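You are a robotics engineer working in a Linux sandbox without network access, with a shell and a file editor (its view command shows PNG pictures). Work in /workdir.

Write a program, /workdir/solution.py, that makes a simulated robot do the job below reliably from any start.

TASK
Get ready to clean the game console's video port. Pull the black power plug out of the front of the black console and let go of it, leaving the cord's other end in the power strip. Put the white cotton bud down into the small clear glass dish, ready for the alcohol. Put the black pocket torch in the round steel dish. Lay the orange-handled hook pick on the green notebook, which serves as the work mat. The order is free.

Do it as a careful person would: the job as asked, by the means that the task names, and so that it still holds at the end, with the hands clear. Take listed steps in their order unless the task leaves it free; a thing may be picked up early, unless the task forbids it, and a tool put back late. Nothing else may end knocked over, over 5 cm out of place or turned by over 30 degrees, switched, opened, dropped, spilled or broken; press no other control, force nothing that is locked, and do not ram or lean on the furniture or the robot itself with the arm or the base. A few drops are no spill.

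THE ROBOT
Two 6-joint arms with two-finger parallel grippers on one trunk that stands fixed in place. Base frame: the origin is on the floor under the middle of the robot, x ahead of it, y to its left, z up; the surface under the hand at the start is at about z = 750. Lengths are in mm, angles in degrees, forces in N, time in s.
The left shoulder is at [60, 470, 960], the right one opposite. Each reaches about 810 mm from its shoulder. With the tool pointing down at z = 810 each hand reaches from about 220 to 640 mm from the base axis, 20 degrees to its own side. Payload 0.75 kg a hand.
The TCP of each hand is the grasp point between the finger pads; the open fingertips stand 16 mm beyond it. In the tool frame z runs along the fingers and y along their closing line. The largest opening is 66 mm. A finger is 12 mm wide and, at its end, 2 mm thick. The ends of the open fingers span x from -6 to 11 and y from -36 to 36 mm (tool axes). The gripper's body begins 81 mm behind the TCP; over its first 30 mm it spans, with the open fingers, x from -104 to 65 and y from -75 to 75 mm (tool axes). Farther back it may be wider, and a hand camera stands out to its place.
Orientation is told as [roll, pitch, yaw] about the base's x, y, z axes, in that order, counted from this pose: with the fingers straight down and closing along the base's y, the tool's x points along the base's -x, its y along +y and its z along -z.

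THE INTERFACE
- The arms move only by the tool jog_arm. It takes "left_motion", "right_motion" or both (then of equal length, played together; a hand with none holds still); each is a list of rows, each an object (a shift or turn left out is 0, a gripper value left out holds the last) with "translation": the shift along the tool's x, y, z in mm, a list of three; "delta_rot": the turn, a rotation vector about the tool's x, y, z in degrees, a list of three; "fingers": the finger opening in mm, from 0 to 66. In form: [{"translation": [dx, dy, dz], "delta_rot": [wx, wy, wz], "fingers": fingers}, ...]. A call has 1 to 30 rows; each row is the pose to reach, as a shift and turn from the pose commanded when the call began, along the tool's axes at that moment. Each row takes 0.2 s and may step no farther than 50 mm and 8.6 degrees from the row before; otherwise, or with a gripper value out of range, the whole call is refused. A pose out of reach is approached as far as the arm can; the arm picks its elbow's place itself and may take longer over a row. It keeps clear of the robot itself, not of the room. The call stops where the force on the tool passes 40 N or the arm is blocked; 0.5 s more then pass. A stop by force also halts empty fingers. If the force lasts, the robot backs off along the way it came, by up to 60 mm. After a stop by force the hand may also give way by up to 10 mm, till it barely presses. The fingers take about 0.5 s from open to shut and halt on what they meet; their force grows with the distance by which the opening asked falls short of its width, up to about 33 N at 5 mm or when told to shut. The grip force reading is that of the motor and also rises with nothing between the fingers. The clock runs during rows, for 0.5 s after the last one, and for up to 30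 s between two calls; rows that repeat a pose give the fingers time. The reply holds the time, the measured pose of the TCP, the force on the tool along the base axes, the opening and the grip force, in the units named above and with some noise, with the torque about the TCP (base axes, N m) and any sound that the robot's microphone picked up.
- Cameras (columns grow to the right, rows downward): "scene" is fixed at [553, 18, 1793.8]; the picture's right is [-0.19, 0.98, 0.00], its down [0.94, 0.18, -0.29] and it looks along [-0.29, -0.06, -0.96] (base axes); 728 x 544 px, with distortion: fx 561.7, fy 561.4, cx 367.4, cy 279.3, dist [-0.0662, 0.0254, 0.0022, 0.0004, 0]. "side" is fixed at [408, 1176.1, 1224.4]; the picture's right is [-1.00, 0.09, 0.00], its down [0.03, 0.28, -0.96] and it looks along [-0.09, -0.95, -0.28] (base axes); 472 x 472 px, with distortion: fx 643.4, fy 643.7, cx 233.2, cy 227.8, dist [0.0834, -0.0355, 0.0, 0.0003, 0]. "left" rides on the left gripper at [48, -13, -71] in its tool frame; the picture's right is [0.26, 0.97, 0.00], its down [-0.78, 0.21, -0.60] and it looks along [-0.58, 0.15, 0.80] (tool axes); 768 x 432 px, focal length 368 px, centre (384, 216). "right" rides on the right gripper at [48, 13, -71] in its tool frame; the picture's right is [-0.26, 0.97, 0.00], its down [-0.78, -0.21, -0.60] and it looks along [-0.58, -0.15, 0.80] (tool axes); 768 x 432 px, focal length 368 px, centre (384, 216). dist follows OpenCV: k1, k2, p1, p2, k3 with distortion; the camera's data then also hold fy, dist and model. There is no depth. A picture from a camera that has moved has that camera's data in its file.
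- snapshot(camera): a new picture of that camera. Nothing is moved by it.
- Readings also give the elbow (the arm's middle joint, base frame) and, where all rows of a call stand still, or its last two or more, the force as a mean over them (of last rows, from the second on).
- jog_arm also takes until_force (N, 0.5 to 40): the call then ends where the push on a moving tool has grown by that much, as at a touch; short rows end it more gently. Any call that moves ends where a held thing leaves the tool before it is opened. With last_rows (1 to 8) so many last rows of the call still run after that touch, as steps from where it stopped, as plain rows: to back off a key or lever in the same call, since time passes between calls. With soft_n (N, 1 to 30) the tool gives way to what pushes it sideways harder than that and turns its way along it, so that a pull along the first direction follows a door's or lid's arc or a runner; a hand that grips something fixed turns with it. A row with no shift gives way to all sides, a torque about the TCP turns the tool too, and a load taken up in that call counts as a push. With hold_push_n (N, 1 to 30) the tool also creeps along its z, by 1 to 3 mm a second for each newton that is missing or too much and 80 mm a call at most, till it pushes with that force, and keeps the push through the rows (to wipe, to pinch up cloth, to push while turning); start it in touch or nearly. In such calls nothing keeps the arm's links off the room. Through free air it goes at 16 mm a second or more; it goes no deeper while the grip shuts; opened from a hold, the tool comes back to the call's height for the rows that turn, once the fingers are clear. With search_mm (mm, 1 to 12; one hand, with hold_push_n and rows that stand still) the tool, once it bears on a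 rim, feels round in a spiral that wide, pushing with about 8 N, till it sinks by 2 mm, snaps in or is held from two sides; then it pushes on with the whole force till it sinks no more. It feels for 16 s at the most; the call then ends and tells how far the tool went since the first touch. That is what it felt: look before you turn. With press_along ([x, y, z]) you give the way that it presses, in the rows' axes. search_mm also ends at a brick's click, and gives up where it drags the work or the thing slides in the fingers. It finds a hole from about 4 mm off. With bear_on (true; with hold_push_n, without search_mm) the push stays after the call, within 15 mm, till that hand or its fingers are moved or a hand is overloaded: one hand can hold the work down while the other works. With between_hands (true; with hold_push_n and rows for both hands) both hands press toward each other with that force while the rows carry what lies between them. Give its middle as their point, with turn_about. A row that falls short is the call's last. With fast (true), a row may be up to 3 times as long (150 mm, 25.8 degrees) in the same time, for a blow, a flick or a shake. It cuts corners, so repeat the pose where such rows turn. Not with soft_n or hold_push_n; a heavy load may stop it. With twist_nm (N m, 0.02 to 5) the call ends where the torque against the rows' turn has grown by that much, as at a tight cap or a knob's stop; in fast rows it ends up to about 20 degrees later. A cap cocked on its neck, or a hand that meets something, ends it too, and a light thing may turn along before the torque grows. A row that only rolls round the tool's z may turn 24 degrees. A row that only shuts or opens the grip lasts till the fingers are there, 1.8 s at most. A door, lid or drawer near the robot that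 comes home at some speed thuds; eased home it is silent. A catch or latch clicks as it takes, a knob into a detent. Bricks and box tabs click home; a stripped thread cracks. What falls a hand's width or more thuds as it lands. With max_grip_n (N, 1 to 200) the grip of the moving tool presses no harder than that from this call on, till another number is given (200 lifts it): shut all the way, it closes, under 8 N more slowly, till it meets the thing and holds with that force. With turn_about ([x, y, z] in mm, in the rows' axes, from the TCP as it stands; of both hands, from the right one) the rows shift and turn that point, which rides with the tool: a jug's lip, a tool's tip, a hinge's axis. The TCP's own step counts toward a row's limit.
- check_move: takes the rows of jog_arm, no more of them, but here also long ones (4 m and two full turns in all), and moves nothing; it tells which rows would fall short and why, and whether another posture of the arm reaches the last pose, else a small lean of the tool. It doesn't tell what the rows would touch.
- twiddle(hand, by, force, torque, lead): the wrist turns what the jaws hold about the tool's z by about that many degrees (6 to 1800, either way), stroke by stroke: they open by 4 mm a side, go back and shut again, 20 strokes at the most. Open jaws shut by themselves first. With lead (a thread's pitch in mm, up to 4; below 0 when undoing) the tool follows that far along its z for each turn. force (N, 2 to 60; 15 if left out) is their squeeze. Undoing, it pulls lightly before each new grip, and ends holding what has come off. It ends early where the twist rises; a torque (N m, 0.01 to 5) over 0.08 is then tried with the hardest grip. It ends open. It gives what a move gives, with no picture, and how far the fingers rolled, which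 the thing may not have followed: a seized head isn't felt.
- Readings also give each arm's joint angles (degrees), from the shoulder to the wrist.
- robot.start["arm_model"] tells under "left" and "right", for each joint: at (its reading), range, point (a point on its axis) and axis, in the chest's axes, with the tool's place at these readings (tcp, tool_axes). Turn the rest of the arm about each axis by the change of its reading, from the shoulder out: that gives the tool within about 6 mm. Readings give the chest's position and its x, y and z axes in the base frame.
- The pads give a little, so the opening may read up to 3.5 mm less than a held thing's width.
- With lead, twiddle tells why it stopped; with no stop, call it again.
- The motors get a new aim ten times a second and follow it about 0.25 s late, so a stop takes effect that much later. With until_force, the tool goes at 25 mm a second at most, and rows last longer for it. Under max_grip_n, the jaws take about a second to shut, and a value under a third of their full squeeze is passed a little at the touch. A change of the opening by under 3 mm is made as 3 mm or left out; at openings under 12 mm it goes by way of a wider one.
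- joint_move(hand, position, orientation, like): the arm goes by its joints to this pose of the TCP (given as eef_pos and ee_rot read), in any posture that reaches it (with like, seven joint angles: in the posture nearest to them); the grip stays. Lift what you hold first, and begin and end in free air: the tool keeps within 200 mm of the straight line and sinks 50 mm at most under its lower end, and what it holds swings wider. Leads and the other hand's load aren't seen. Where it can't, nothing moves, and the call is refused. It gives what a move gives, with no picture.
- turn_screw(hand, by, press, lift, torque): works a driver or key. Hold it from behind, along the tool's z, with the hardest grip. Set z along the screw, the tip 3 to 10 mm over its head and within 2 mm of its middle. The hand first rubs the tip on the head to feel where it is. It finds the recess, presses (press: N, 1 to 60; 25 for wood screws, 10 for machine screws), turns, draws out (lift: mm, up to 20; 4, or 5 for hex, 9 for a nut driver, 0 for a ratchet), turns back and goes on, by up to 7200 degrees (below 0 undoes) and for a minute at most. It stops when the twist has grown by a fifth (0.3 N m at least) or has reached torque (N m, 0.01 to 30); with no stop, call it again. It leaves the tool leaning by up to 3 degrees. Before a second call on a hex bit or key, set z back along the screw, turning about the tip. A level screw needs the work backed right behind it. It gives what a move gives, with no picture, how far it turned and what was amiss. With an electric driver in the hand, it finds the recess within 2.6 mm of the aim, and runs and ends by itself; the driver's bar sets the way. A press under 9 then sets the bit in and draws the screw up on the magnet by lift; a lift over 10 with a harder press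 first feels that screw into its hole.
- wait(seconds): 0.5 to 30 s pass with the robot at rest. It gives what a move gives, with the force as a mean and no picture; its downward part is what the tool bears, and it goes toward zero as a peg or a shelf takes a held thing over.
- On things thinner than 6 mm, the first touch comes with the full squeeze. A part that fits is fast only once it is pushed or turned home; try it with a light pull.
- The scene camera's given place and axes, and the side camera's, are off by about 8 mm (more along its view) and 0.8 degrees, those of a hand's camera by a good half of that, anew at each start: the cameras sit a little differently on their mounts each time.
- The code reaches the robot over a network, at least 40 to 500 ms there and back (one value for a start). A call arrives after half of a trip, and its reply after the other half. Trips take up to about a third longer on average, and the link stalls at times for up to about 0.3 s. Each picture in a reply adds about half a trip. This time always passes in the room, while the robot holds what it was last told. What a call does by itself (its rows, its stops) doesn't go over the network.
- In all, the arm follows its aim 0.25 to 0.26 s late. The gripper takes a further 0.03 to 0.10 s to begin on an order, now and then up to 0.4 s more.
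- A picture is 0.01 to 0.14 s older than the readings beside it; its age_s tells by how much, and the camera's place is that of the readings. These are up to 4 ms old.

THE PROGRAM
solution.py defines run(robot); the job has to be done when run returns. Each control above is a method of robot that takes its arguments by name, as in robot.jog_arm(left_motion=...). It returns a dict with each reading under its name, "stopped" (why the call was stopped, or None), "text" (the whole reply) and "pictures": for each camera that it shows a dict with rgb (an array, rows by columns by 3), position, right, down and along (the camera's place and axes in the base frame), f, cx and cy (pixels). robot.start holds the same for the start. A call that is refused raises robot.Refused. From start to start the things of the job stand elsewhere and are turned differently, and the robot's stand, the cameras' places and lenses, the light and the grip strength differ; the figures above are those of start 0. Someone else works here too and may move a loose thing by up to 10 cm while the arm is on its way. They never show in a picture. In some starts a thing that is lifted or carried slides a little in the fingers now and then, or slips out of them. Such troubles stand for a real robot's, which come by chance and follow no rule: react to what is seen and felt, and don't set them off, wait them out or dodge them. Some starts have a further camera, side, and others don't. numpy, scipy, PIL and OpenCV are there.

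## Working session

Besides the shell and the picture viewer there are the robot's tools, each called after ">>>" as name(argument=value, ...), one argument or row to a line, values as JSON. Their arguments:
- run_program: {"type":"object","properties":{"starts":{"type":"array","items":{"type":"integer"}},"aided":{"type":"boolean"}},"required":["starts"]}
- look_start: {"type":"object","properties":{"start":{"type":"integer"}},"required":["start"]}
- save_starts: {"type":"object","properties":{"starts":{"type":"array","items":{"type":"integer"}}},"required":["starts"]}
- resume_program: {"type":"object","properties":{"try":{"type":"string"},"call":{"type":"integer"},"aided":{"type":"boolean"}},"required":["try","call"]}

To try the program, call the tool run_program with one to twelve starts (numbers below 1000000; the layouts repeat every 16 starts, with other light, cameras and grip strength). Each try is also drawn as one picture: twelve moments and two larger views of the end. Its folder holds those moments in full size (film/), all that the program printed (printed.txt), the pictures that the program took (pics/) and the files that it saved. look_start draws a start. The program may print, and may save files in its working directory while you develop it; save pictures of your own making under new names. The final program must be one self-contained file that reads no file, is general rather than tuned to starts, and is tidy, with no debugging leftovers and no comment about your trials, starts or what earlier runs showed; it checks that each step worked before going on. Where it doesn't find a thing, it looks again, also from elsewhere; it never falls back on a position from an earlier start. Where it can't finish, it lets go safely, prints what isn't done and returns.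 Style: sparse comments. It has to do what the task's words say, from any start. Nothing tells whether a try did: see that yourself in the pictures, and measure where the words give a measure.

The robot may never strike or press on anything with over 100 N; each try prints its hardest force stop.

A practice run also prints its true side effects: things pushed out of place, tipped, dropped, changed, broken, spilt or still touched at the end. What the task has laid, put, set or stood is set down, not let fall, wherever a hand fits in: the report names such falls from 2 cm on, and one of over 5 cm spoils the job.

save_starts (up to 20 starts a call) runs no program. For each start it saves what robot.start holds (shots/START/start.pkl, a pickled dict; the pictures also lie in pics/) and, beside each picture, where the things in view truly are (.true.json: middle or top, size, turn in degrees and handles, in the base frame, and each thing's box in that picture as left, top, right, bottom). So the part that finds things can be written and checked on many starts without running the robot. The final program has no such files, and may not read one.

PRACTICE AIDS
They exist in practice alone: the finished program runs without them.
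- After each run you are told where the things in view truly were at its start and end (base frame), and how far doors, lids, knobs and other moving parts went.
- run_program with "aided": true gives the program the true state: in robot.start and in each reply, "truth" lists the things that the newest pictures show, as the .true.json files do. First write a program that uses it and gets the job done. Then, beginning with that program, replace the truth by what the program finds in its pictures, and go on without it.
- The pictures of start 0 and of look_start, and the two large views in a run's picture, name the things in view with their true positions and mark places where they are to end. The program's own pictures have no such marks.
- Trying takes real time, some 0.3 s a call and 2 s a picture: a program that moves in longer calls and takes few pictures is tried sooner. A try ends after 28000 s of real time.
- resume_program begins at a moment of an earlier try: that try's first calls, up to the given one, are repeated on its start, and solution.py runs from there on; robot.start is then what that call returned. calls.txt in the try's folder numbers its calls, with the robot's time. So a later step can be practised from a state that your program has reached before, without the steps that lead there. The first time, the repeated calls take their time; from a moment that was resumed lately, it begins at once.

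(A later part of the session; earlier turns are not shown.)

```bash
cd /workdir; cat src/d_job.py
```

```text
# ---------------------------------------------------------------- the job

# Poses as (x, y toward the arm's own side, z, yaw inward, tilt).
PARKED = (330, 540, 1020, 0, 0)
CALIBRATION = ((300, 330, 1000, 0, 0), (390, 190, 1000, 0, 0), (260, 130, 980, -28, 0), (340, 370, 950, 35, 0),
               (440, 200, 990, 15, -15), (340, 150, 900, -10, 14), (300, 60, 930, -45, 0), (400, 300, 900, 20, 0))
VIEW_DISTANCE = {"torch": 220, "pick": 220, "bud": 190, "notebook": 380, "steel dish": 290, "glass": 190, "console": 290}
SURE = {"torch": 0.6, "pick": 0.6, "bud": 0.62, "notebook": 0.6, "steel dish": 0.55, "glass": 0.55, "console": 0.45}
STRETCHED_ELBOW = 42.0
GLASS_AND_BUD = Shape(80, 80, 40, 45)
PLUG_GAPS = 15.0, 26.0
PULL, BEAR_DOWN = 40.0, 18.0


class Job:
    def __init__(self, robot):
        self.robot = robot
        readings = dict(robot.start)
        self.arms = tuple(Arm(robot, side, readings) for side in ("left", "right"))
        self.table = Table()
        self.scene = View(robot.start["pictures"]["scene"])
        self.seen_by = {}
        self.tugged = self.plug_free = False

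    def other(self, arm):
        return self.arms[arm is self.arms[0]]

    def nearest(self, position):
        return min(self.arms, key=lambda arm: norm(position - arm.shoulder))

    # ------------------------------------------------------------ moving

    def posture(self, arm, pose):
        x, y, z, yaw, tilt = pose
        return np.array([x, arm.sign * y, z], float), attitude(-arm.sign * yaw, tilt)

    def travel(self, arm, position, axes, rest=1):
        """Go to a pose. Near full stretch the joints' friction can stop the arm in free air; it then goes on."""
        for _ in range(5):
            try:
                return self.fly(arm, position, axes, rest)
            except Trouble:
                if arm.joints[2] > STRETCHED_ELBOW or arm.pose[0][2] < TABLE + 45 or arm.load and not self.holds(arm):
                    raise
                arm.resync()
        raise Trouble(f"the {arm.side} arm does not get away")

    def fly(self, arm, position, axes, rest):
        """Rise as far as needed, swing over and come down to a pose."""
        points = arm.points()
        ends = (arm.pose, (position, axes))
        for height in (58, 70, 85, 110, 150, 190, 230):
            raised = [(p + max(0, TABLE + height - placed(points, p, r)[:, 2].min()) * UP, r) for p, r in ends]
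            joints = [arm.inverse(*pose) for pose in raised]
            swept = placed(points, *arm.forward(np.linspace(*joints, 30)))
            room = self.table.clearance(swept, [arm.load.name] if arm.load else [])
            if swept[..., 2].min() > TABLE + 54 and room.min() > min(16, room[0] - 2, room[-1] - 2):
                break
        if norm(raised[0][0] - ends[0][0]) > 6:
            arm.line(*raised[0], rest=0)
        sinks = norm(raised[1][0] - position) > 6
        arm.swing(joints[1], rest=0 if sinks else rest)
        if sinks:
            arm.line(position, axes, rest=rest)

    def park(self, arm):
        position, axes = self.posture(arm, PARKED)
        if norm(arm.pose[0] - position) > 40:
            self.travel(arm, position, axes)

    def go(self, arm, position, axes, rest=1):
        self.park(self.other(arm))
        self.travel(arm, position, axes, rest)

    def calibrate(self, arm):
        pictures = []
        for shift in ((0, 0, 0, 0, 0), (25, -35, 15, -12, 0)):
            for pose in CALIBRATION:
                arm.swing(arm.inverse(*self.posture(arm, np.add(pose, shift))), rest=4)
                pictures.append(arm.snapshot())
            if arm.calibrate(pictures):
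                break
        self.park(arm)
        return True

    # ------------------------------------------------------------ looking

    def overview(self):
        for arm in self.arms:
            self.park(arm)
        self.scene = View(self.robot.snapshot(camera="scene")["pictures"]["scene"])
        return True

    def stays(self, name, spot, within=16.0):
        """True if a thing is seen where it was seen before."""
        last = self.table.spots.get(name)
        return last is not None and norm((spot.position - last.position)[:2]) < within

    def sightings(self, view, name, near):
        floor = self.table.floor(near) if name in HANDLING else 0.0
        spots = FINDERS[name](view, near - 175, near + 175, TABLE + floor)
        return [spot for spot in spots if self.table.has_room(name, spot)]

    def detect(self, view, name, near):
        spots = self.sightings(view, name, near)
        return next((spot for spot in spots if spot.score >= SURE[name] - 0.12 * self.stays(name, spot)), None)

    def in_place(self, arm, view, name):
        """True if the part of a thing that shows from just above it is where the thing was seen before."""
        last = self.table.spots[name]
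        for spot in self.sightings(view, name, last.position)[:1]:
            if name not in HANDLING:
                return self.stays(name, spot)
            aside = abs((spot.position - last.position) @ heading(last.yaw + 90))
            return aside < 5 and abs(wrap(spot.yaw - last.yaw, 180)) < 8 and self.stays(name, spot, 16 if spot.whole else 32)
        return False

    def way_clear(self, arm, view, position, axes):
        """False if a dish shows in a new place, where the hand would meet it."""
        points = placed(arm.points(), position, axes)
        return not any(spot.score > least and not self.stays(name, spot) and SHAPES[name].distance(spot, points).min() < 6
                       for name, least in (("steel dish", 0.3), ("glass", 0.4)) for spot in self.sightings(view, name, position)[:1])

    def look(self, arm, name, guess, like=None, avoid=(), shape=None):
        """A picture of where a thing is thought to be, if the arm can take one."""
        shape = shape or (CONSOLE_CORNER if name == "console" else SHAPES[name])
        if not arm.load:
            arm.opening = OPEN
        if like is None:
            like = attitude(0 if name == "console" else yaw_of(guess.position - arm.shoulder))
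        viewpoint = self.table.viewpoint(arm, shape.outline(guess), VIEW_DISTANCE[name], like, avoid)
        if viewpoint is None:
            return None
        self.go(arm, *viewpoint[1:], rest=4)
        return arm.look()

    def guesses(self, name):
        """Places to look for a thing, the likeliest first."""
        low, high = AREAS.get(name, WORK_AREA)
        last = self.table.spots.get(name)
        if last:
            yield from [last] * 3
            self.overview()
        hints = [hint for hint in FINDERS[name](self.scene, low, high, TABLE) if self.table.has_room(name, hint)]
        yield from hints[:1] + hints[:3]
        grid = [np.array([x, y, TABLE]) for x in np.arange(low[0] + 90, high[0] - 90, 130)
                for y in np.arange(low[1] + 120, high[1] - 60, 130)]
        start = last.position if last else np.mean(grid, axis=0)
        yield from (Spot(place) for place in sorted(grid, key=lambda place: norm(place - start)))

    def locate(self, name, arm=None, like=None):
        """Find a thing with a hand's camera, close by and in full view. What has moved is looked at twice."""
        tried = []
        for guess in self.guesses(name):
            for _ in range(4):
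                seer = arm or self.nearest(guess.position)
                view = self.look(seer, name, guess, like, tried)
                if view is None:
                    break
                tried.append(view.position)
                spot = self.detect(view, name, guess.position)
                if spot is None:
                    break
                if name in self.table.spots:
                    settled = self.stays(name, spot) and (spot.whole or arm is not None and arm.load)
                else:
                    settled = spot.whole and norm((spot.position - guess.position)[:2]) < 45
                if settled or spot.whole:
                    self.table.spots[name] = spot
                if settled:
                    self.seen_by[name] = seer
                    return spot
                guess = spot
        raise Missing(f"the {name} was not found")

    def known(self, name):
        return self.table.spots.get(name) or self.locate(name)

    # ------------------------------------------------------------ loose things

    def choose_grip(self, name):
        """Look at a thing and its place with the arm that suits them best, and plan how that arm takes it."""
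        home = HANDLING[name].home
        for other in self.table.neighbours(name, 130):
            if other not in self.seen_by and other != "console":
                self.locate(other)
        plan = self.table.transfer(self.arms, name)
        for _ in range(4):
            arm, like = (plan.arm, plan.axes) if plan else (None, None)
            if plan and not plan.midway and name != "bud" and self.seen_by.get(home) is not arm:
                self.locate(home, arm)
            self.locate(name, arm, like)
            plan = self.table.transfer(self.arms, name, like)
            if plan is None:
                raise Trouble(f"the {name} is out of reach")
            if plan.arm is arm and norm(turn_vector(like.T @ plan.axes)) < 45:
                return plan
        raise Trouble(f"the {name} does not stay put")

    def take(self, name):
        """Pick a thing up, and return the arm that holds it."""
        for _ in range(2):
            _, position, axes, load, arm, _ = self.choose_grip(name)
            arm.opening = load.opening
            self.go(arm, position + 50 * UP, axes, rest=3)
            view = arm.look()
            if self.in_place(arm, view, name) and self.way_clear(arm, view, position, axes):
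                break
            self.seen_by.clear()
        height = arm.touch(position, axes)
        if height > 6:
            raise Trouble(f"the fingers met something above the {name}")
        along = load.axes[:, 0]
        load.position = load.position + along * (along @ axes.T @ (position + height * UP - arm.pose[0]))
        arm.fingers(0, rest=5)
        if not load.fits(arm.gap):
            raise Trouble(f"the fingers did not shut on the {name}")
        arm.load = load
        arm.line(arm.pose[0] + 60 * UP, speed=12)
        self.check_hold(arm)
        return arm

    def holds(self, arm):
        return arm.gap > 0.6 * HANDLING[arm.load.name].gaps[0]

    def check_hold(self, arm):
        if not self.holds(arm):
            raise Trouble(f"the {arm.load.name} is not in the fingers")

    def forget_load(self, arm):
        position, axes = arm.pose
        middle = position + axes @ arm.load.position
        self.table.spots[arm.load.name] = Spot(np.r_[middle[:2], TABLE], yaw_of(axes @ arm.load.axes[:, 0]))
        arm.load = None

    def deliver(self, arm):
        """Put what the arm holds in its place, or else where the other arm can take over."""
        name, table = arm.load.name, self.table
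        home = HANDLING[name].home
        for _ in range(2):
            cost, position, axes = table.set_down(arm, table.home_poses(arm, name))
            if np.isfinite(cost) and (name == "bud" or self.seen_by.get(home) is not arm):
                self.locate(home, arm, attitude(yaw_of(-axes[:, 0])))
                cost, position, axes = table.set_down(arm, table.home_poses(arm, name))
            if not np.isfinite(cost):
                return self.lay_aside(arm, self.other(arm))
            if name == "bud":
                return self.stand_bud(arm, position, axes)
            self.go(arm, position + 50 * UP, axes, rest=3)
            if home == "notebook" or self.in_place(arm, arm.look(), home):
                break
            self.seen_by.clear()
        self.lay(arm, position, axes)

    def lay(self, arm, position, axes):
        self.check_hold(arm)
        if arm.touch(position, axes, above=9) > 8:
            raise Trouble(f"the {arm.load.name} met something above its place")
        self.release(arm, arm.load.opening)

    def lay_aside(self, arm, *takers):
        for taker in (*takers, arm):
            cost, position, axes = self.table.set_down(arm, self.table.midway_poses(arm, taker, arm.load.name))
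            if np.isfinite(cost):
                self.go(arm, position + 50 * UP, axes)
                return self.lay(arm, position, axes)
        raise Trouble(f"no place for the {arm.load.name} is in reach")

    def stand_bud(self, arm, position, axes):
        inward = heading(yaw_of(-axes[:, 0]))
        self.go(arm, position + 55 * UP + 9 * inward, axes)
        self.check_hold(arm)
        for height, speed in ((42, 8), (32, 6), (14, 6), (5, 4), (0, 4)):
            arm.line(position + height * UP + min(9, 0.3 * height) * inward, axes, speed, rest=2)
        self.release(arm, 16)

    def release(self, arm, opening):
        position, axes = arm.pose
        if arm.load:
            self.forget_load(arm)
        for gap in np.linspace(arm.gap + 5, max(opening, arm.gap + 12), 3):
            arm.fingers(gap, rest=1)
        arm.line(position - 30 * axes[:, 2] + 25 * UP, speed=12, rest=0)

    def bud_in_glass(self):
        glass = self.locate("glass")
        arm, views = self.nearest(glass.position), []
        for _ in range(3):
            view = self.look(arm, "glass", glass, None, [v.position for v in views], GLASS_AND_BUD)
            if view is None:
                break
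            if any(leaning_bud((view, other), glass.position, TABLE) > 0.6 for other in views):
                return True
            views.append(view)
        return False

    def is_home(self, name):
        """Look whether a thing lies in its place. What was last seen far from it doesn't."""
        home = HANDLING[name].home
        if norm((self.known(name).position - self.known(home).position)[:2]) > SHAPES[home].length / 2 + 20:
            return False
        if name == "bud":
            return self.bud_in_glass()
        place, shape = self.locate(home), SHAPES[name]
        spot = self.locate(name, self.seen_by[home])
        if name == "torch":
            return norm((spot.position - place.position)[:2]) < 24
        ends = spot.position + np.outer(shape.ahead + np.array([-0.5, 0.5]) * shape.length, heading(spot.yaw))
        return replace(SHAPES[home], height=200).distance(place, ends).max() < 0

    def put_away(self, name):
        """One move toward having a thing in its place. True once it is seen there."""
        arm = next((arm for arm in self.arms if arm.load), None)
        if arm is None and self.is_home(name):
            return True
        self.deliver(arm or self.take(name))
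        return False

    # ------------------------------------------------------------ the plug

    def plug_grip(self, console):
        """The arm and pose to take the plug by its sides. At the edge of its reach the hand stands a little askew."""
        ahead = heading(console.yaw)
        tilts, skews = np.array(list(product(range(25, 51, 5), (0, -4, 4, -8, 8, -12, 12)))).T
        axes = np.array([attitude(console.yaw + skew, tilt) for tilt, skew in zip(tilts, skews)])
        plug = (console.position + PLUG_FROM_LIGHT @ [ahead, heading(console.yaw + 90)])[:2]
        positions = np.r_[plug, TABLE + PLUG_HEIGHT] - 9 * axes[:, :, 2]
        ways = []
        for arm in self.arms:
            cost = sum(self.table.strain(arm, positions - shift, axes, hand_points(42), ["console"])
                       for shift in (0, PULL * ahead + BEAR_DOWN * UP))
            cost += 0.1 * np.abs(tilts - 35) + 0.6 * np.abs(skews) + 4 * np.maximum(3 - arm.slack(positions, axes), 0)
            ways += zip(cost, [arm] * len(cost), positions, axes)
        cost, *way = min(ways, key=lambda way: way[0])
        if not np.isfinite(cost):
            raise Trouble("the plug is out of reach")
        return way

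    def pull(self, arm, ahead):
        """Draw the held plug back, bearing down on it so that the console stays put. The hand sinks once it is free."""
        seated, (start, axes), out = arm.pose, arm.read_pose(), 0.0
        for _ in range(6):
            arm.jog([start - (out + step) * ahead - BEAR_DOWN * UP for step in (10, 22, 34)], [axes] * 3, 1)
            if arm.gap < PLUG_GAPS[0]:
                raise Trouble("the plug slipped from the fingers")
            out, sunk = np.array([ahead, UP]) @ (start - arm.read_pose()[0])
            if out > 18 and sunk > 9:
                return
            if out > PULL:
                break
        arm.line(*seated, speed=8)
        raise Trouble("the plug does not come out")

    def lay_plug(self, arm, seat, console):
        """Lay the freed plug down away from its socket, toward the side that its cord runs to."""
        way = arm.pose[1][:, 2]
        axes = attitude(yaw_of(way), min(np.degrees(np.arccos(-way[2])), 42))
        shifts = np.array([(PULL, 0), (PULL, 25), (55, 0), (55, 25)])
        places = seat - shifts @ [heading(console.yaw), heading(console.yaw + 90)]
        places[:, 2] = TABLE - (fingertips(arm.gap) @ axes[2]).min()
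        cost = self.table.strain(arm, places, np.array([axes] * 4), hand_points(42), ["console"]) + [4, 2, 2, 0]
        place = places[cost.argmin()]
        arm.line(place + 24 * UP, axes, speed=12)
        arm.resync()
        if arm.touch(place, axes, above=5) > 12:
            raise Trouble("the plug met something above the table")

    def unplug(self):
        """One move toward having the plug out. True once it has come free and the console's light is seen to be off."""
        console = self.known("console")
        arm = self.plug_grip(console)[0]
        view = self.look(arm, "console", console) if self.tugged else None
        dark = view is not None and console_is_dark(view, console, TABLE)
        if dark and self.plug_free:
            return True
        if not dark:
            console = self.locate("console", arm)
        arm, position, axes = self.plug_grip(console)
        arm.opening = 42.0
        self.go(arm, position - 30 * axes[:, 2] + 35 * UP, axes)
        for back, speed in ((30, 12), (14, 8), (5, 5), (0, 4)):
            arm.line(position - back * axes[:, 2], axes, speed, rest=2)
        arm.fingers(0, rest=5)
        if PLUG_GAPS[0] < arm.gap < PLUG_GAPS[1]:
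            self.tugged = True
            self.pull(arm, heading(console.yaw))
            self.plug_free = True
            self.lay_plug(arm, position, console)
        elif dark:
            self.plug_free = True
        else:
            raise Trouble("the fingers did not shut on the plug")
        self.release(arm, 42)
        return False

    # ------------------------------------------------------------ the whole

    def recover(self):
        """After trouble: find out what the hands hold, let go of anything else, and bring them into free air."""
        self.seen_by.clear()
        for arm in self.arms:
            for _ in range(3):
                try:
                    if arm.load and not self.holds(arm):
                        self.forget_load(arm)
                    low = arm.pose[0][2] < TABLE + 75
                    if low and arm.load:
                        arm.line(np.r_[arm.pose[0][:2], TABLE + 80], speed=12)
                    elif low:
                        self.release(arm, arm.gap)
                    arm.resync()
                    break
                except Trouble:
                    continue

    def persist(self, step, *args, tries=9):
        """Repeat a step until it is seen to be done. Returns what stood in its way, if anything."""
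        reason = "it did not hold"
        while tries > 0:
            tries -= 1
            try:
                if step(*args):
                    return None
            except Trouble as trouble:
                reason = str(trouble)
                tries -= 4 * isinstance(trouble, Missing)
                self.recover()
        return reason

    def empty_hands(self):
        for arm in self.arms:
            if arm.load:
                self.lay_aside(arm)
        return True

    def stand_back(self):
        for arm in self.arms:
            self.park(arm)
        return True

    def do(self):
        for arm in self.arms:
            arm.resync()
        self.persist(self.overview)
        for arm in self.arms:
            self.persist(self.calibrate, arm, tries=3)
        for name in ("console", "notebook", "steel dish", "torch", "glass", "pick", "bud"):
            self.persist(self.known, name, tries=2)
        steps = {"the torch is not in the steel dish": (self.put_away, "torch"), "the plug is not pulled": (self.unplug,),
                 "the pick is not on the notebook": (self.put_away, "pick"), "the bud is not in the glass": (self.put_away, "bud")}
        # The second round looks at everything again and mends what has changed.
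        reasons = {}
        for lack, step in [*steps.items()] * 2:
            reasons[lack] = self.persist(*step)
            self.persist(self.empty_hands, tries=3)
        self.persist(self.stand_back, tries=3)
        for lack, reason in reasons.items():
            if reason:
                print(f"Not done: {lack} ({reason}).")


def run(robot):
    Job(robot).do()
```

```bash
cd /workdir; cat src/c_plan.py
```

```text
# ---------------------------------------------------------------- planning

@dataclass(frozen=True)
class Shape:
    """A rounded box standing on the table, its middle `ahead` and `left` of the spot where it is seen."""
    length: float
    width: float
    rounding: float
    height: float
    ahead: float = 0.0
    left: float = 0.0
    wall: float = np.inf

    def distance(self, spot, points):
        apart = points - spot.position
        local = np.stack([apart @ heading(spot.yaw) - self.ahead, apart @ heading(spot.yaw + 90) - self.left], -1)
        excess = np.abs(local) - (np.array([self.length, self.width]) / 2 - self.rounding)
        flat = norm(np.maximum(excess, 0)) + np.minimum(excess.max(-1), 0) - self.rounding
        return np.maximum(np.maximum(flat, -flat - self.wall), points[..., 2] - TABLE - self.height)

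    def outline(self, spot):
        angles = np.radians(np.arange(0, 360, 15))
        around = np.stack([np.cos(angles), np.sin(angles)], -1)
        local = np.clip(1.5 * around, -1, 1) * (np.array([self.length, self.width]) / 2 - self.rounding)
        local = local + around * (self.rounding + 6) + [self.ahead, self.left]
        flat = spot.position[:2] + local @ np.array([heading(spot.yaw)[:2], heading(spot.yaw + 90)[:2]])
        return np.vstack([np.c_[flat, np.full(len(flat), TABLE + z)] for z in (0, self.height)])


SHAPES = {"torch": Shape(110, 22, 11, 23), "pick": Shape(136, 18, 9, 18, ahead=35.5), "bud": Shape(76, 6, 3, 5),
          "notebook": Shape(210, 155, 0, 13), "steel dish": Shape(150, 150, 75, 42, wall=13),
          "glass": Shape(47, 47, 23.5, 34, wall=5), "console": Shape(220, 270, 0, 60, ahead=80, left=84)}
CONSOLE_CORNER = Shape(120, 80, 0, 56, ahead=0, left=15)
TALL_ROW = Shape(400, 600, 0, 205, ahead=145, left=-470)
PLUG_FROM_LIGHT = np.array([-43.0, -14.0])
PLUG_HEIGHT = 29.0
FLOORS = {"notebook": 13.0, "steel dish": 13.5, "glass": 5.0}
PLATFORM_FRONT, PLATFORM_TOP = 175.0, 833.0
WORK_AREA = (178, -600), (660, 450)
AREAS = {"console": ((500, -450), (850, 250))}


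@dataclass(frozen=True)
class Handling:
    """The choices in taking a loose thing, the best first: finger opening, place along it, tilt and sideways lean."""
    home: str
    radius: float
    gaps: tuple
    openings: tuple
    places: tuple
    tilts: tuple
    leans: tuple


HANDLING = {"torch": Handling("steel dish", 9.5, (13, 19.5), (40, 30), (-4, -20, -36, 38), (0, 10, 20), (0, 6, 12, 18)),
            "pick": Handling("notebook", 8.5, (11, 18.5), (36, 28), (0, -18), (0, 10, 20, 30), (0, 6, 12, 18)),
            "bud": Handling("glass", 2.5, (0.3, 5), (20, 14), (13, 19), (0, 6, 12), (0, 4, 8))}


@dataclass
class Load:
    """A thing in the fingers: its spot and its axes, x along it, in the tool frame."""
    name: str
    position: np.ndarray
    axes: np.ndarray
    opening: float = OPEN

    def fits(self, gap):
        """True for a finger gap that suits the thing where it is held; the torch is thicker at its head."""
        low, high = HANDLING[self.name].gaps
        return low <= gap <= high + 4 * (self.name == "torch" and self.position @ self.axes[:, 0] < -20)

    def corners(self):
        shape, radius = SHAPES[self.name], HANDLING[self.name].radius + 1.5
        ends = shape.ahead + np.linspace(-0.5, 0.5, 7) * shape.length
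        return self.position + hull_points(ends, (-radius, radius), (-radius, radius)) @ self.axes.T

    def tool_poses(self, positions, axes):
        """The tool poses that bring the thing to these."""
        axes = axes @ self.axes.T
        return positions - axes @ self.position, axes


class Grip(NamedTuple):
    """A way to take a thing. `midway` tells that the arm can only bring it to where the other one takes over."""
    cost: float
    position: np.ndarray
    axes: np.ndarray
    load: Load
    arm: Arm
    midway: bool = False


def fingertips(gap):
    return hull_points((-6, 11), (-gap / 2 - 2.5, gap / 2 + 2.5), (TIP,))


def hand_points(gap):
    fingers = [fingertips(gap)] + [finger_section(gap, side, z) for side in (-1, 1) for z in (TIP, 5, -8, -22, -40, -60)]
    camera = hull_points((35, 62), (-32, 0, 32), (-64,))
    body = hull_points(np.linspace(-104, 65, 7), np.linspace(-75, 75, 7), (-81, -111))
    wrist = hull_points((-45, 0, 45), (-45, 0, 45), (-160, -220))
    return np.vstack(fingers + [camera, body, wrist, hull_points((-120,), (-30, 30), (-100, -145))])


def placed(points, positions, axes):
    """Tool-frame points at each of many tool poses."""
    return positions[..., None, :] + points @ np.swapaxes(axes, -1, -2)


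class Table:
    """What is known of the things on the table."""

    def __init__(self):
        self.spots = {}

    def clearance(self, points, skip=()):
        """For each set of points, its least distance to the things and to the robot's platform."""
        gaps = [np.maximum(points[..., 0] - PLATFORM_FRONT, points[..., 2] - PLATFORM_TOP)]
        gaps += [SHAPES[name].distance(spot, points) for name, spot in self.spots.items() if name not in skip]
        if "console" in self.spots:
            gaps.append(TALL_ROW.distance(self.spots["console"], points))
        return np.min(gaps, axis=0).min(-1)

    def floor(self, position):
        """The height over the table of what a thing at this place lies on."""
        for name in ("notebook", "steel dish"):
            if name in self.spots:
                solid = replace(SHAPES[name], wall=np.inf)
                if solid.distance(self.spots[name], np.r_[position[:2], 0]) < 0:
                    return FLOORS[name]
        return 0.0

    def has_room(self, name, spot):
        """False for a place where a thing can't be, so that what was seen there is something else."""
        low, high = AREAS.get(name, WORK_AREA)
        solids = ["console"] * (name != "console") + ["steel dish", "notebook"] * (name == "glass")
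        inside = (replace(SHAPES[n], wall=np.inf).distance(self.spots[n], np.r_[spot.position[:2], 0]) for n in solids if n in self.spots)
        return bool(np.all((low < spot.position[:2]) & (spot.position[:2] < high))) and min(inside, default=1) > 0

    def strain(self, arm, positions, axes, points, skip=()):
        """A cost that rises near joint limits and obstacles, and is infinite where a pose won't do."""
        slack = np.minimum(arm.slack(positions, axes), arm.slack(positions + 60 * UP, axes))
        room = self.clearance(placed(points, positions, axes), skip)
        cost = 0.5 * np.maximum(14 - slack, 0) + 0.03 * np.maximum(14 - room, 0) ** 2 + 20 * (room < 0)
        return np.where((slack > 0) & (room > -8), cost, np.inf)

    def neighbours(self, name, within):
        outline = SHAPES[name].outline(self.spots[name])
        return [other for other, spot in self.spots.items() if other != name and SHAPES[other].distance(spot, outline).min() < within]

    def grips(self, arm, name):
        """The easiest ways for an arm to take a thing, with the hand turned either way."""
        handling, spot = HANDLING[name], self.spots[name]
        floor = TABLE + self.floor(spot.position)
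        middle = np.r_[spot.position[:2], floor + handling.radius]
        skip = [name] + ["notebook"] * (self.floor(spot.position) == FLOORS["notebook"])
        tilts, leans = (sorted({*angles, *np.negative(angles)}) for angles in (handling.tilts, handling.leans))
        tilt, lean, index = np.array(list(product(tilts, leans, range(len(handling.places))))).T
        found = []
        for yaw in (spot.yaw, spot.yaw + 180):
            own_axes = euler("Z", yaw if name == "bud" else spot.yaw)
            axes = turn(lean[:, None] * heading(yaw)) @ euler("ZY", np.c_[0 * tilt + yaw, -tilt]) @ FINGERS_DOWN
            points = middle + np.take(handling.places, index)[:, None] * own_axes[:, 0]
            ways = []
            for rank, opening in enumerate(handling.openings):
                lowest = (axes[:, 2] @ fingertips(0.8 * opening).T).min(1)
                positions = points + axes[:, :, 2] * ((floor - middle[2] - lowest) / axes[:, 2, 2])[:, None]
                costs = 6 * np.abs(tilt) / max(tilts) + 9 * np.abs(lean) / max(leans) + 2.5 * (index + rank)
                costs = costs + self.strain(arm, positions, axes, hand_points(opening), skip)
                ways += [Grip(cost, position, frame, Load(name, frame.T @ (middle - position), frame.T @ own_axes, opening), arm)
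                         for cost, position, frame in zip(costs, positions, axes) if np.isfinite(cost)]
            found += sorted(ways, key=lambda way: way.cost)[:24]
        return sorted(found, key=lambda way: way.cost)

    def home_poses(self, arm, name):
        """Poses of a thing in its place, with a cost for each."""
        handling = HANDLING[name]
        home = self.spots[handling.home]
        base = np.r_[home.position[:2], TABLE + FLOORS[handling.home] + handling.radius]
        if name == "bud":
            # Its lower end goes near the wall, or it would topple over the rim.
            yaws, slopes = np.array(list(product(np.arange(0, 360, 10), (50, 44, 56)))).T
            axes = euler("ZY", np.c_[yaws, -slopes])
            return base + 3 * UP - 11.5 * np.array([heading(y) for y in yaws]) + 35.5 * axes[:, :, 0], axes, 0.4 * np.abs(slopes - 50)
        yaws = np.arange(0, 360, 10.0)
        axes = euler("ZY", np.c_[home.yaw + yaws, 0 * yaws])
        across = np.abs(np.sin(np.radians(yaws))) * (name == "pick")
        return base - SHAPES[name].ahead * axes[:, :, 0], axes, 2 * across

    def midway_poses(self, arm, other, name):
        """Poses of a thing on the bare table from which the other arm can take it."""
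        handling = HANDLING[name]
        x, y, yaws = np.array(list(product(range(220, 420, 20), range(-80, 81, 20), range(0, 360, 15))), float).T
        positions, axes = np.c_[x, y, 0 * x + TABLE + handling.radius], euler("ZY", np.c_[yaws, 0 * yaws])
        room = self.clearance(placed(Load(name, np.zeros(3), np.eye(3)).corners(), positions, axes), [name])
        keep = room > min(20, room.max() - 5)
        positions, axes, room = positions[keep], axes[keep], room[keep]
        taking = [self.strain(other, positions + handling.places[0] * flip[0, 0] * axes[:, :, 0] + (TIP - handling.radius) * UP,
                              axes @ flip @ FINGERS_DOWN, hand_points(handling.openings[0]), [name])
                  for flip in (np.eye(3), euler("Z", 180))]
        return positions, axes, np.min(taking, axis=0) + 0.15 * np.maximum(50 - room, 0)

    def set_down(self, arm, poses, load=None, start=None):
        """The best (cost, position, axes) for the tool to bring its load to one of these poses."""
        load, start = (arm.load, arm.joints) if load is None else (load, start)
        positions, axes = load.tool_poses(*poses[:2])
        turning = np.abs(arm.inverse(positions, axes) - start)[:, 3:].sum(1)
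        cost = poses[2] + 0.02 * turning + self.strain(arm, positions, axes, hand_points(load.opening), [load.name, "notebook"])
        best = cost.argmin()
        return cost[best], positions[best], axes[best]

    def transfer(self, arms, name, like=None):
        """The best grip to bring a thing home, if there is any. It is near the attitude `like`."""
        plans, home = [], self.spots[HANDLING[name].home].position
        for arm, other in (arms, arms[::-1]):
            grips = self.grips(arm, name)
            goals = [(self.home_poses(arm, name), 0, grips)]
            if grips and norm(home - other.shoulder) < norm(home - arm.shoulder):
                goals.append((self.midway_poses(arm, other, name), 18, grips[:2]))
            for poses, extra, ways in goals:
                for way in ways:
                    cost = way.cost + extra + self.set_down(arm, poses, way.load, arm.inverse(way.position, way.axes))[0]
                    cost += 0 if like is None else 0.03 * norm(turn_vector(like.T @ way.axes))
                    plans.append(way._replace(cost=cost, midway=extra > 0))
        return min((plan for plan in plans if np.isfinite(plan.cost)), key=lambda plan: plan.cost, default=None)

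    def viewpoint(self, arm, outline, distance, like, avoid=()):
        """The tool pose, if any, from which the hand's camera sees an outline best. It is near the attitude `like`."""
        own = arm.own_view()
        rows, cols = own.hidden.shape
        middle = outline.mean(0)
        aims = own.rays(np.array(list(product((0.17, 0.33, 0.5, 0.67, 0.83), (0.18, 0.3, 0.42, 0.56)))) * [cols, rows])
        attitudes = np.array([attitude(yaw_of(-like[:, 0]) + spin, tilt) for spin in range(0, 360, 30) for tilt in (0, -15, 15, 30)] + [like])
        index, aim, scale = np.array(list(product(range(len(attitudes)), range(len(aims)), (10, 13)))).T
        axes = attitudes[index]
        rays = np.einsum("nij,nj->ni", axes, aims[aim])
        positions = middle - rays * distance * scale[:, None] / 10 - axes @ own.position
        pixels = np.rint(own.project((outline - positions[:, None]) @ axes)).astype(int)
        inside = ((pixels > 8) & (pixels < [cols - 8, rows - 8])).all(-1)
        seen = inside & (own.hidden[pixels[..., 1].clip(0, rows - 1), pixels[..., 0].clip(0, cols - 1)] == 0)
        slant = np.degrees(np.arccos(-rays[:, 2]))
        cost = 120 * (1 - seen.mean(1)) + 0.06 * norm(turn_vector(like.T @ axes)) + 0.012 * slant ** 2 + (scale - 10)
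        for position in avoid:
            cost += 0.3 * np.maximum(100 - norm(positions + axes @ own.position - position), 0)
        slack = arm.slack(positions, axes)
        cost += np.maximum(16 - slack, 0)
        ahead = (positions[:, 0] > PLATFORM_FRONT) & (norm((positions - arm.shoulder)[:, :2]) > 220)
        fit = np.flatnonzero(ahead & (slack > 4))
        fit = fit[np.argsort(cost[fit])[:400]]
        points = placed(arm.points(), positions[fit], axes[fit])
        fit = fit[(self.clearance(points) > 20) & (points[..., 2].min(-1) > TABLE + 62)]
        return (cost[fit[0]], positions[fit[0]], axes[fit[0]]) if len(fit) else None
```

```bash
cd /workdir; cat src/b_see.py; cat dev/tail_log.py dev/tail_run.py
```

```text
# ---------------------------------------------------------------- finding things

@dataclass
class Spot:
    """Where a thing was seen. `whole` tells that nothing hid a part of it."""
    position: np.ndarray
    yaw: float = 0.0
    score: float = 0.0
    whole: bool = True


def ramp(value, low, high):
    return np.clip((value - low) / (high - low), 0, 1).astype(np.float32)


def blur(chart, image, mm):
    return cv2.GaussianBlur(image, (0, 0), max(mm / chart.step, 0.5))


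def correlate(image, kernel):
    return cv2.filter2D(np.float32(image), -1, np.float32(kernel), borderType=cv2.BORDER_CONSTANT)


def offsets(chart, radius):
    line = np.arange(-int(radius / chart.step), int(radius / chart.step) + 1) * chart.step
    return np.meshgrid(line, line, indexing="ij")


def peaks(chart, score, least, apart, most=4):
    score, found = score.copy(), []
    while len(found) < most and score.max() >= least:
        row, col = np.unravel_index(score.argmax(), score.shape)
        found.append((row, col))
        cv2.circle(score, (int(col), int(row)), int(apart / chart.step), -9.0, -1)
    return found


def table_level(chart):
    """How bright the bare table is around each place."""
    usual = np.percentile(chart.gray[chart.valid], 70)
    stride = max(1, int(6 / chart.step))
    small = np.uint8(np.where(chart.valid, chart.gray, usual)[::stride, ::stride])
    return np.maximum(cv2.resize(cv2.medianBlur(small, 17), chart.gray.shape[::-1]), 0.45 * usual).astype(np.float32)


def bright_lines(chart, mm):
    """By what share each place is brighter than what lies within `mm` of it, and that ground."""
    gray = blur(chart, chart.gray, 0.7)
    size = 2 * int(mm / chart.step) + 1
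    ground = cv2.morphologyEx(gray, cv2.MORPH_OPEN, cv2.getStructuringElement(cv2.MORPH_ELLIPSE, (size, size)))
    return (gray - ground) / (ground + 15), ground


def orange(rgb):
    red, green, blue = np.moveaxis(rgb, 2, 0)
    return ramp((red - np.maximum(green, blue)) / (red + 12), 0.22, 0.36)


def find_bars(chart, evidence, length, width, least, margin=8.0, most=4):
    """Bars of this size filled with evidence and clear of it all round, the best first."""
    evidence = evidence * chart.valid
    inner = evidence + 0.35 * ~chart.valid
    x, y = offsets(chart, np.hypot(length, width) / 2 + 2 * margin)
    best, best_yaw = np.full(evidence.shape, -9, np.float32), np.zeros(evidence.shape)
    for yaw in np.arange(0, 180, np.clip(90 * width / length, 4, 10)):
        c, s, _ = heading(yaw)
        along, across = np.abs(x * c + y * s) - length / 2, np.abs(y * c - x * s) - width / 2
        inside = (along <= 0) & (across <= 0)
        flanks = (along <= 0) & (across > 3) & (across <= 3 + margin)
        ends = (along > 3) & (along <= 3 + margin) & (across <= 0)
        score = correlate(inner, inside / inside.sum()) - correlate(evidence, flanks / flanks.sum() + 0.5 * ends / ends.sum())
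        best_yaw[score > best] = yaw
        best = np.maximum(best, score)
    return [trim_bar(chart, evidence, Spot(chart.point(*at), best_yaw[at], float(best[at])), length, width)
            for at in peaks(chart, best, least, 0.6 * length, most)]


def bar_frame(chart, spot):
    apart = chart.point(*np.indices(chart.gray.shape)) - spot.position
    return apart @ heading(spot.yaw), apart @ heading(spot.yaw + 90)


def trim_bar(chart, evidence, spot, length, width):
    """Centre a bar on its evidence, if all of it is in view."""
    for _ in range(3):
        along, across = bar_frame(chart, spot)
        box = (np.abs(along) < length / 2 + 7) & (np.abs(across) < width / 2 + 3)
        core = box & (np.abs(along) < length / 2 + 3) & (np.abs(across) < max(0.35 * width, 2))
        spot.whole = bool(chart.valid[core].mean() > 0.985)
        along, across, weight = along[box], across[box], evidence[box] ** 2
        if (weight > 0.25).sum() < 10 or width > length / 2:
            break
        slope, shift = np.polyfit(along, across, 1, w=np.sqrt(weight))
        middle = np.mean(np.percentile(along[weight > 0.25], [1.5, 98.5])) if spot.whole else 0.0
        spot.position = spot.position + middle * heading(spot.yaw) + (shift + slope * middle) * heading(spot.yaw + 90)
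        spot.yaw += np.degrees(np.arctan(slope))
    return spot


def ring_score(chart, radius, width, weight=1.0):
    """For each centre, how well sharp edges run along a circle round it, and the share of it in view."""
    gray = np.log(blur(chart, chart.gray, 0.4 * width) + 10)
    down, right = np.gradient(gray - blur(chart, gray, 2 * width))
    power = down ** 2 + right ** 2
    valid = cv2.erode(np.uint8(chart.valid), np.ones((5, 5), np.uint8))
    gain = weight * valid / (power + 1.5 * np.median(power[chart.valid]) + 1e-7)
    x, y = offsets(chart, radius + 3 * width)
    ring = np.exp(-0.5 * ((np.hypot(x, y) - radius) / width) ** 2)
    ring, angle = ring / ring.sum(), 2 * np.arctan2(y, x)
    score = correlate((down ** 2 - right ** 2) * gain, ring * np.cos(angle)) + correlate(2 * down * right * gain, ring * np.sin(angle))
    share = correlate(valid, ring)
    return score / np.maximum(share, 0.7), share


def find_torch(view, low, high, z):
    """A black bar; the yaw points to the head, toward which the orange button sits 15 mm off the middle."""
    chart = Chart(view, z + 10, low, high, 1.5)
    if chart.valid.sum() < 200:
        return []
    button = orange(chart.rgb) * chart.valid
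    shade = cv2.morphologyEx(chart.gray, cv2.MORPH_OPEN, np.ones((3, 3), np.uint8)) / table_level(chart)
    spots = [spot for limit in (0.5, 0.38, 0.3)
             for spot in find_bars(chart, np.maximum(ramp(shade, limit, 0.75 * limit), button), 110, 18, 0.45)]
    for spot in spots:
        along, across = bar_frame(chart, spot)
        weight = button * (np.abs(along) < 55) * (np.abs(across) < 11)
        area = weight.sum() * chart.step ** 2
        spot.score += 0.2 * (15 < area < 160) - (area > 300)
        if 15 < area < 160:
            at = np.average(along, weights=weight)
            ends = [(np.abs(along - at - side * 56) < 11) & (np.abs(across) < 6) for side in (1, -1)]
            ahead, behind = (np.where(chart.valid, shade, 0.4)[end].sum() / (end.sum() + 1) for end in ends)
            side = 1 if ahead > behind else -1
            spot.position = spot.position + (at - 15 * side) * (abs(at - 15 * side) > 6) * heading(spot.yaw)
            spot.yaw += 180 * (side < 0)
    return sorted((s for s in spots if s.score > 0.55), key=lambda s: -s.score)


def find_pick(view, low, high, z):
    """The pick's handle; the yaw points along the shaft, where the handle has its neck."""
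    chart = Chart(view, z + 8.5, low, high, 1.0)
    evidence = orange(chart.rgb)
    spots = find_bars(chart, evidence, 65, 15, 0.55)
    for spot in spots:
        along, across = bar_frame(chart, spot)
        ahead, behind = (evidence[(np.abs(along - at) < 7) & (np.abs(across) < 12)].sum() for at in (21, -21))
        spot.yaw += 180 * (ahead > behind)
    return spots


def bud_flaws(view, spot):
    """How unlike a bud a bright line is: a bud is straight, swells at both ends and stops there."""
    along, across = np.arange(-50, 50, 0.5), np.arange(-7, 7.1, 0.4)
    points = spot.position + along[:, None, None] * heading(spot.yaw) + across[:, None] * heading(spot.yaw + 90)
    pixels = np.clip(view.project(points), -50, 5000).astype(np.float32)
    shown = cv2.remap(1 - view.hidden, pixels, None, cv2.INTER_NEAREST).all(1)
    rgb = cv2.remap(view.rgb, pixels, None, cv2.INTER_LINEAR, borderMode=cv2.BORDER_REPLICATE).astype(np.float32)
    gray = cv2.GaussianBlur(rgb.mean(2), (0, 0), 0.5, sigmaY=3)
    ground = np.maximum(gray[:, :6].mean(1), gray[:, -6:].mean(1))
    excess = np.maximum(gray[:, 6:-6] - ground[:, None], 0)
    shaft = shown & (np.abs(along) < 26)
    if shaft.sum() < 20:
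        return 0.2
    peak = excess.max(1) + 1e-3
    width, peak = 0.4 * excess.sum(1) / peak, peak / np.median(peak[shaft])
    flaws = 0.4 * ramp(np.percentile(np.abs(across[6:-6][excess[shaft].argmax(1)]), 85), 1.2, 2.2)
    close, thickness = norm(view.position - spot.position) < 600, np.median(width[shaft])
    flaws += 0.3 * close * ramp(thickness, 2.6, 3.6)
    for side in (1, -1):
        head, past = ((side * along > low) & (side * along < high) for low, high in ((25, 37), (42, 48)))
        if close and shown[head].all():
            flaws += 0.2 * ramp((width * (peak > 0.35))[head].max() - thickness, 0.8, 0.3)
        if shown[past].all():
            flaws += 0.4 * max(ramp(np.median(peak[past]), 0.25, 0.6), orange(rgb[past]).mean())
    return float(flaws)


def find_bud(view, low, high, z):
    chart = Chart(view, z + 2.5, low, high, 1.0)
    if chart.valid.sum() < 200:
        return []
    lines, ground = bright_lines(chart, 4)
    level = table_level(chart)
    tint = (chart.rgb[..., 0] - chart.rgb[..., 2]) / (chart.gray + 10)
    white = ramp(np.abs(blur(chart, tint, 0.7) - np.median(tint[chart.valid])), 0.25, 0.15)
    evidence = ramp(lines, 0.025, 0.085) * ramp(ground / level, 0.55, 0.7) * ramp(chart.gray / level, 0.93, 1.03) * white
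    spots = find_bars(chart, evidence, 75, 2.8, 0.45, margin=6.0, most=10)
    for spot in spots:
        spot.score -= bud_flaws(view, spot)
    return sorted((s for s in spots if s.score > 0.3), key=lambda s: -s.score)


def find_notebook(view, low, high, z):
    chart = Chart(view, z + 13, low, high, 3.0)
    red, green, blue = np.moveaxis(chart.rgb, 2, 0)
    evidence = ramp((green - np.maximum(red, blue)) / (green + 12), 0.07, 0.15)
    evidence = cv2.morphologyEx(evidence, cv2.MORPH_CLOSE, np.ones((7, 7), np.uint8))
    spots = find_bars(chart, evidence, 210, 148, 0.5)
    for spot in spots:
        along, across = bar_frame(chart, spot)
        spot.whole = bool(chart.valid[(np.abs(along) < 110) & (np.abs(across) < 80)].mean() > 0.8)
    return spots


def find_steel_dish(view, low, high, z):
    rim, floor = (Chart(view, z + height, low, high, 1.0) for height in (41, 12.5))
    if min(rim.valid.sum(), floor.valid.sum()) < 200:
        return []
    score, share = ring_score(rim, 73.5, 1.6)
    score = score + 0.5 * ring_score(floor, 63.0, 2.0)[0]
    return [Spot(rim.point(*at), 0.0, float(score[at]), bool(share[at] > 0.6)) for at in peaks(rim, score, 0.15, 80)]


def plain_ground(chart):
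    """Where nothing dark or coloured lies."""
    return ramp(chart.gray / table_level(chart), 0.55, 0.75) * ramp(np.ptp(chart.rgb, axis=2) / (chart.gray + 10), 0.45, 0.3)


def find_glass(view, low, high, z):
    """The glass shows as a faint rim circle over a floor circle, and tints the table a little green."""
    coarse = view.position[2] - z > 600
    step, width = (1.0, 1.6) if coarse else (0.6, 0.9)
    rim, floor = (Chart(view, z + height, low, high, step) for height in (34.5, 4))
    if min(rim.valid.sum(), floor.valid.sum()) < 200:
        return []
    plain, near = plain_ground(rim), np.ones((9, 9), np.uint8)
    score, share = ring_score(rim, 22.5, width, cv2.erode(plain, near))
    score = score + 0.7 * ring_score(floor, 19.5, 1.3 * width, cv2.erode(plain_ground(floor), near))[0]
    distance = np.hypot(*offsets(rim, 40))
    disc, around = distance < 20, (distance > 30) & (distance < 40)
    tint = np.log((rim.rgb[..., 1] + 10) / (rim.rgb[..., 0] + 10))
    weight = plain * rim.valid
    inside, outside = (correlate(tint * weight, k) / (correlate(weight, k) + 1) for k in (disc, around))
    score += 6 * np.clip(inside - outside, -0.02, 0.025) - correlate((1 - plain) * rim.valid, disc / disc.sum())
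    return [Spot(rim.point(*at), 0.0, float(score[at]), bool(share[at] > 0.75)) for at in peaks(rim, score, 0.2, 30)]


def console_marks(chart):
    """What shows of the console's lit light bar and of its teal stripe."""
    red, green, blue = np.moveaxis(chart.rgb, 2, 0)
    light = ramp(bright_lines(chart, 4)[0], 0.25, 0.6) * ramp((red - blue) / (red + 12), 0.08, 0.2)
    return light, ((np.minimum(green, blue) - red) / (green + 12) > 0.16) & chart.valid


def find_console(view, low, high, z):
    """The console's light bar, with the teal stripe to its left; the yaw points from front to back."""
    chart = Chart(view, z + 56, low, high, 0.8)
    if chart.valid.sum() < 200:
        return []
    light, teal = console_marks(chart)
    spots = []
    for spot in find_bars(chart, light, 43, 3.5, 0.45, margin=6.0):
        spot.yaw = wrap(spot.yaw + 90, 180)
        along, across = bar_frame(chart, spot)
        stripe = teal & (along > -22) & (along < 180) & (np.abs(across - 52) < 6 + 0.06 * np.abs(along))
        if stripe.sum() > 60 and np.ptp(along[stripe]) > 50:
            spot.yaw += np.degrees(np.arctan(np.polyfit(along[stripe], across[stripe], 1)[0]))
            spots.append(spot)
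    return spots


def console_is_dark(view, console, z):
    """True if the teal stripe shows in its place and no lit bar shows beside it."""
    if find_console(view, console.position - 175, console.position + 175, z):
        return False
    chart = Chart(view, z + 56, console.position - 90, console.position + 90, 0.8)
    light, teal = console_marks(chart)
    along, across = bar_frame(chart, console)
    bar = (np.abs(along) < 14) & (np.abs(across) < 26)
    stripe = teal & (along > -22) & (np.abs(across - 52) < 12)
    return chart.valid[bar].mean() > 0.8 and stripe.sum() > 60 and light[bar].sum() < 30


def leaning_bud(views, glass, z):
    """How well all views show a bud that stands on the glass's floor and leans on its rim."""
    x, y, yaws = np.array(list(product(range(-18, 19, 2), range(-18, 19, 2), np.radians(range(0, 360, 3))))).T
    feet, level = np.c_[x, y], np.c_[np.cos(yaws), np.sin(yaws)]
    along = (feet * level).sum(1)
    run = np.sqrt(np.maximum(along ** 2 + 22 ** 2 - x ** 2 - y ** 2, 0)) - along
    keep = (norm(feet) < 19) & (run > 15)
    feet, ways = np.c_[feet, 0 * x + 8][keep], unit(np.c_[level * run[:, None], 0 * x + 28][keep])
    points = np.r_[glass[:2], z] + feet[:, None] + ways[:, None] * np.linspace(4, 68, 17)[:, None]
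    scores = []
    for view in views:
        gray = cv2.GaussianBlur(view.rgb.mean(2).astype(np.float32), (0, 0), 1.5)
        ground = cv2.morphologyEx(gray, cv2.MORPH_OPEN, cv2.getStructuringElement(cv2.MORPH_ELLIPSE, (19, 19)))
        evidence = cv2.dilate(ramp((gray - ground) / (ground + 15), 0.03, 0.1), np.ones((3, 3), np.uint8)) * (1 - view.hidden)
        scores.append(cv2.remap(evidence, view.project(points).astype(np.float32), None, cv2.INTER_LINEAR).mean(1))
    return float(np.min(scores, axis=0).max())


FINDERS = {"torch": find_torch, "pick": find_pick, "bud": find_bud, "notebook": find_notebook,
           "steel dish": find_steel_dish, "glass": find_glass, "console": find_console}


import pickle as _pk
class _Log:
    def __init__(s,robot):
        s.r=robot; s.start=robot.start; s.Refused=robot.Refused; s.log=[('start',{},s.pack(robot.start))]; s.truth={}; s.time=0; s.n=0; s.note(robot.start)
    def pack(s,d):
        d=dict(d)
        if d.get('pictures'): d['pictures']={c:dict(p,rgb=cv2.imencode('.png',np.ascontiguousarray(p['rgb']))[1]) for c,p in d['pictures'].items()}
        return d
    def note(s,d):
        s.time=d.get('time_s',s.time)
        for t in d.get('truth') or []: s.truth[t['name']]=t
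    def mark(s,tag,**kw): s.log.append(('mark',dict(kw,tag=tag),{}))
    def __getattr__(s,n):
        def f(**kw):
            d=getattr(s.r,n)(**kw); s.n+=1; s.note(d); s.log.append((n,kw,s.pack(d))); return d
        return f
    def dump(s): _pk.dump(s.log,open('log.pkl','wb'))


import time as _t, traceback as _tb
_run=run; _r=[None]; _txt=[]
def _say(*a):
    _txt.append('%6.1f c%d '%(_r[0].time,_r[0].n)+' '.join(str(x) for x in a))
def _fmt(v):
    if isinstance(v,Arm): return v.side
    if isinstance(v,Spot): return 'Spot(%.0f,%.0f|%.0f s%.2f%s)'%(*v.position[:2],v.yaw,v.score,'' if v.whole else ' part')
    if isinstance(v,View): return 'view'
    if isinstance(v,np.ndarray): return str(v.round(1).tolist()) if v.shape==(3,) else ('R(y%.0f t%.0f)'%(yaw_of(-v[:,0]),np.degrees(np.arcsin(-v[2,0]))) if v.shape==(3,3) else '..')
    if isinstance(v,(float,np.floating)): return '%.1f'%v
    if isinstance(v,(list,tuple)): return '..'
    return str(v)
def _trace(cls,n,pre=False):
    if not hasattr(cls,n): return
    f=getattr(cls,n)
    def g(s,*a,**k):
        head=n+'('+','.join(_fmt(x) for x in ((s,) if cls is Arm else ())+a)+')'
        if pre: _say('>',head)
        try: out=f(s,*a,**k)
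        except Trouble as e: _say(head,'TROUBLE',e); raise
        extra=''
        if cls is Arm: extra='pos %s gap %.1f F%.0f'%(_fmt(s.pose[0]),s.gap,s.readings[s.side+'_gripper_force'])
        if n=='calibrate' and cls is Arm: _r[0].mark('caldone',side=s.side,ok=out,errors=s.errors); extra=str(s.errors.round(1))
        if n=='look' and out is not None: _r[0].mark('looked',side=a[0].side,name=a[1],guess=a[2].position,table=750.,width=a[0].width,load=a[0].load and vars(a[0].load).copy())
        if n=='in_place': _r[0].mark('looked',side=a[0].side,name='hover',guess=s.table.spots[a[2]].position,table=750.,width=a[0].width,load=a[0].load and vars(a[0].load).copy())
        if not pre or out is not None: _say(head,'->',_fmt(out),extra)
        return out
    setattr(cls,n,g)
for _n in ('take','deliver','unplug','release','recover','overview','pull','lay_aside'): _trace(Job,_n,True)
for _n in ('look','detect','holds','is_home','in_place','way_clear'): _trace(Job,_n)
for _n in ('touch','fingers','calibrate'): _trace(Arm,_n)
def _ftrace(n):
    f=globals()[n]
    def g(*a):
        out=f(*a); _say(n,'%.3f'%out); return out
    globals()[n]=g
_ftrace('leaning_bud'); _ftrace('console_is_dark')
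_jog=Arm.jog
def _jog2(s,*a,**k):
    out=_jog(s,*a,**k)
    if out: _say('STOPPED',s.side,out,'pos',_fmt(s.pose[0]),'gap',s.gap)
    return out
Arm.jog=_jog2
if DEVSNAP:
    _to=Arm.touch
    def _to2(s,position,axes,*a,**k):
        if 0: _r[0].mark('looked',side=s.side,name='hover',guess=position,table=750.,width=s.width,load=s.load and vars(s.load).copy())
        return _to(s,position,axes,*a,**k)
    Arm.touch=_to2
    _ch=Job.check_hold
    def _ch2(s,arm):
        if arm.pose[0][2]>800: arm.snapshot(); _r[0].mark('inhand',side=arm.side,name=arm.load.name,pose=arm.pose,load=vars(arm.load).copy())
        _ch(s,arm)
    Job.check_hold=_ch2
    _rel=Job.release
    def _rel2(s,arm,*a,**k):
        arm.snapshot(); _r[0].mark('before release',side=arm.side,name=arm.load and arm.load.name,pose=arm.pose,load=arm.load and vars(arm.load).copy())
        _rel(s,arm,*a,**k)
    Job.release=_rel2
def run(robot):
    r=_r[0]=_Log(robot)
    try: _run(r)
    except Exception: _txt.append(_tb.format_exc()); print('EXC',_txt[-1][-300:])
    finally: r.dump(); open('trace.txt','w').write('\n'.join(_txt)+'\n')
```

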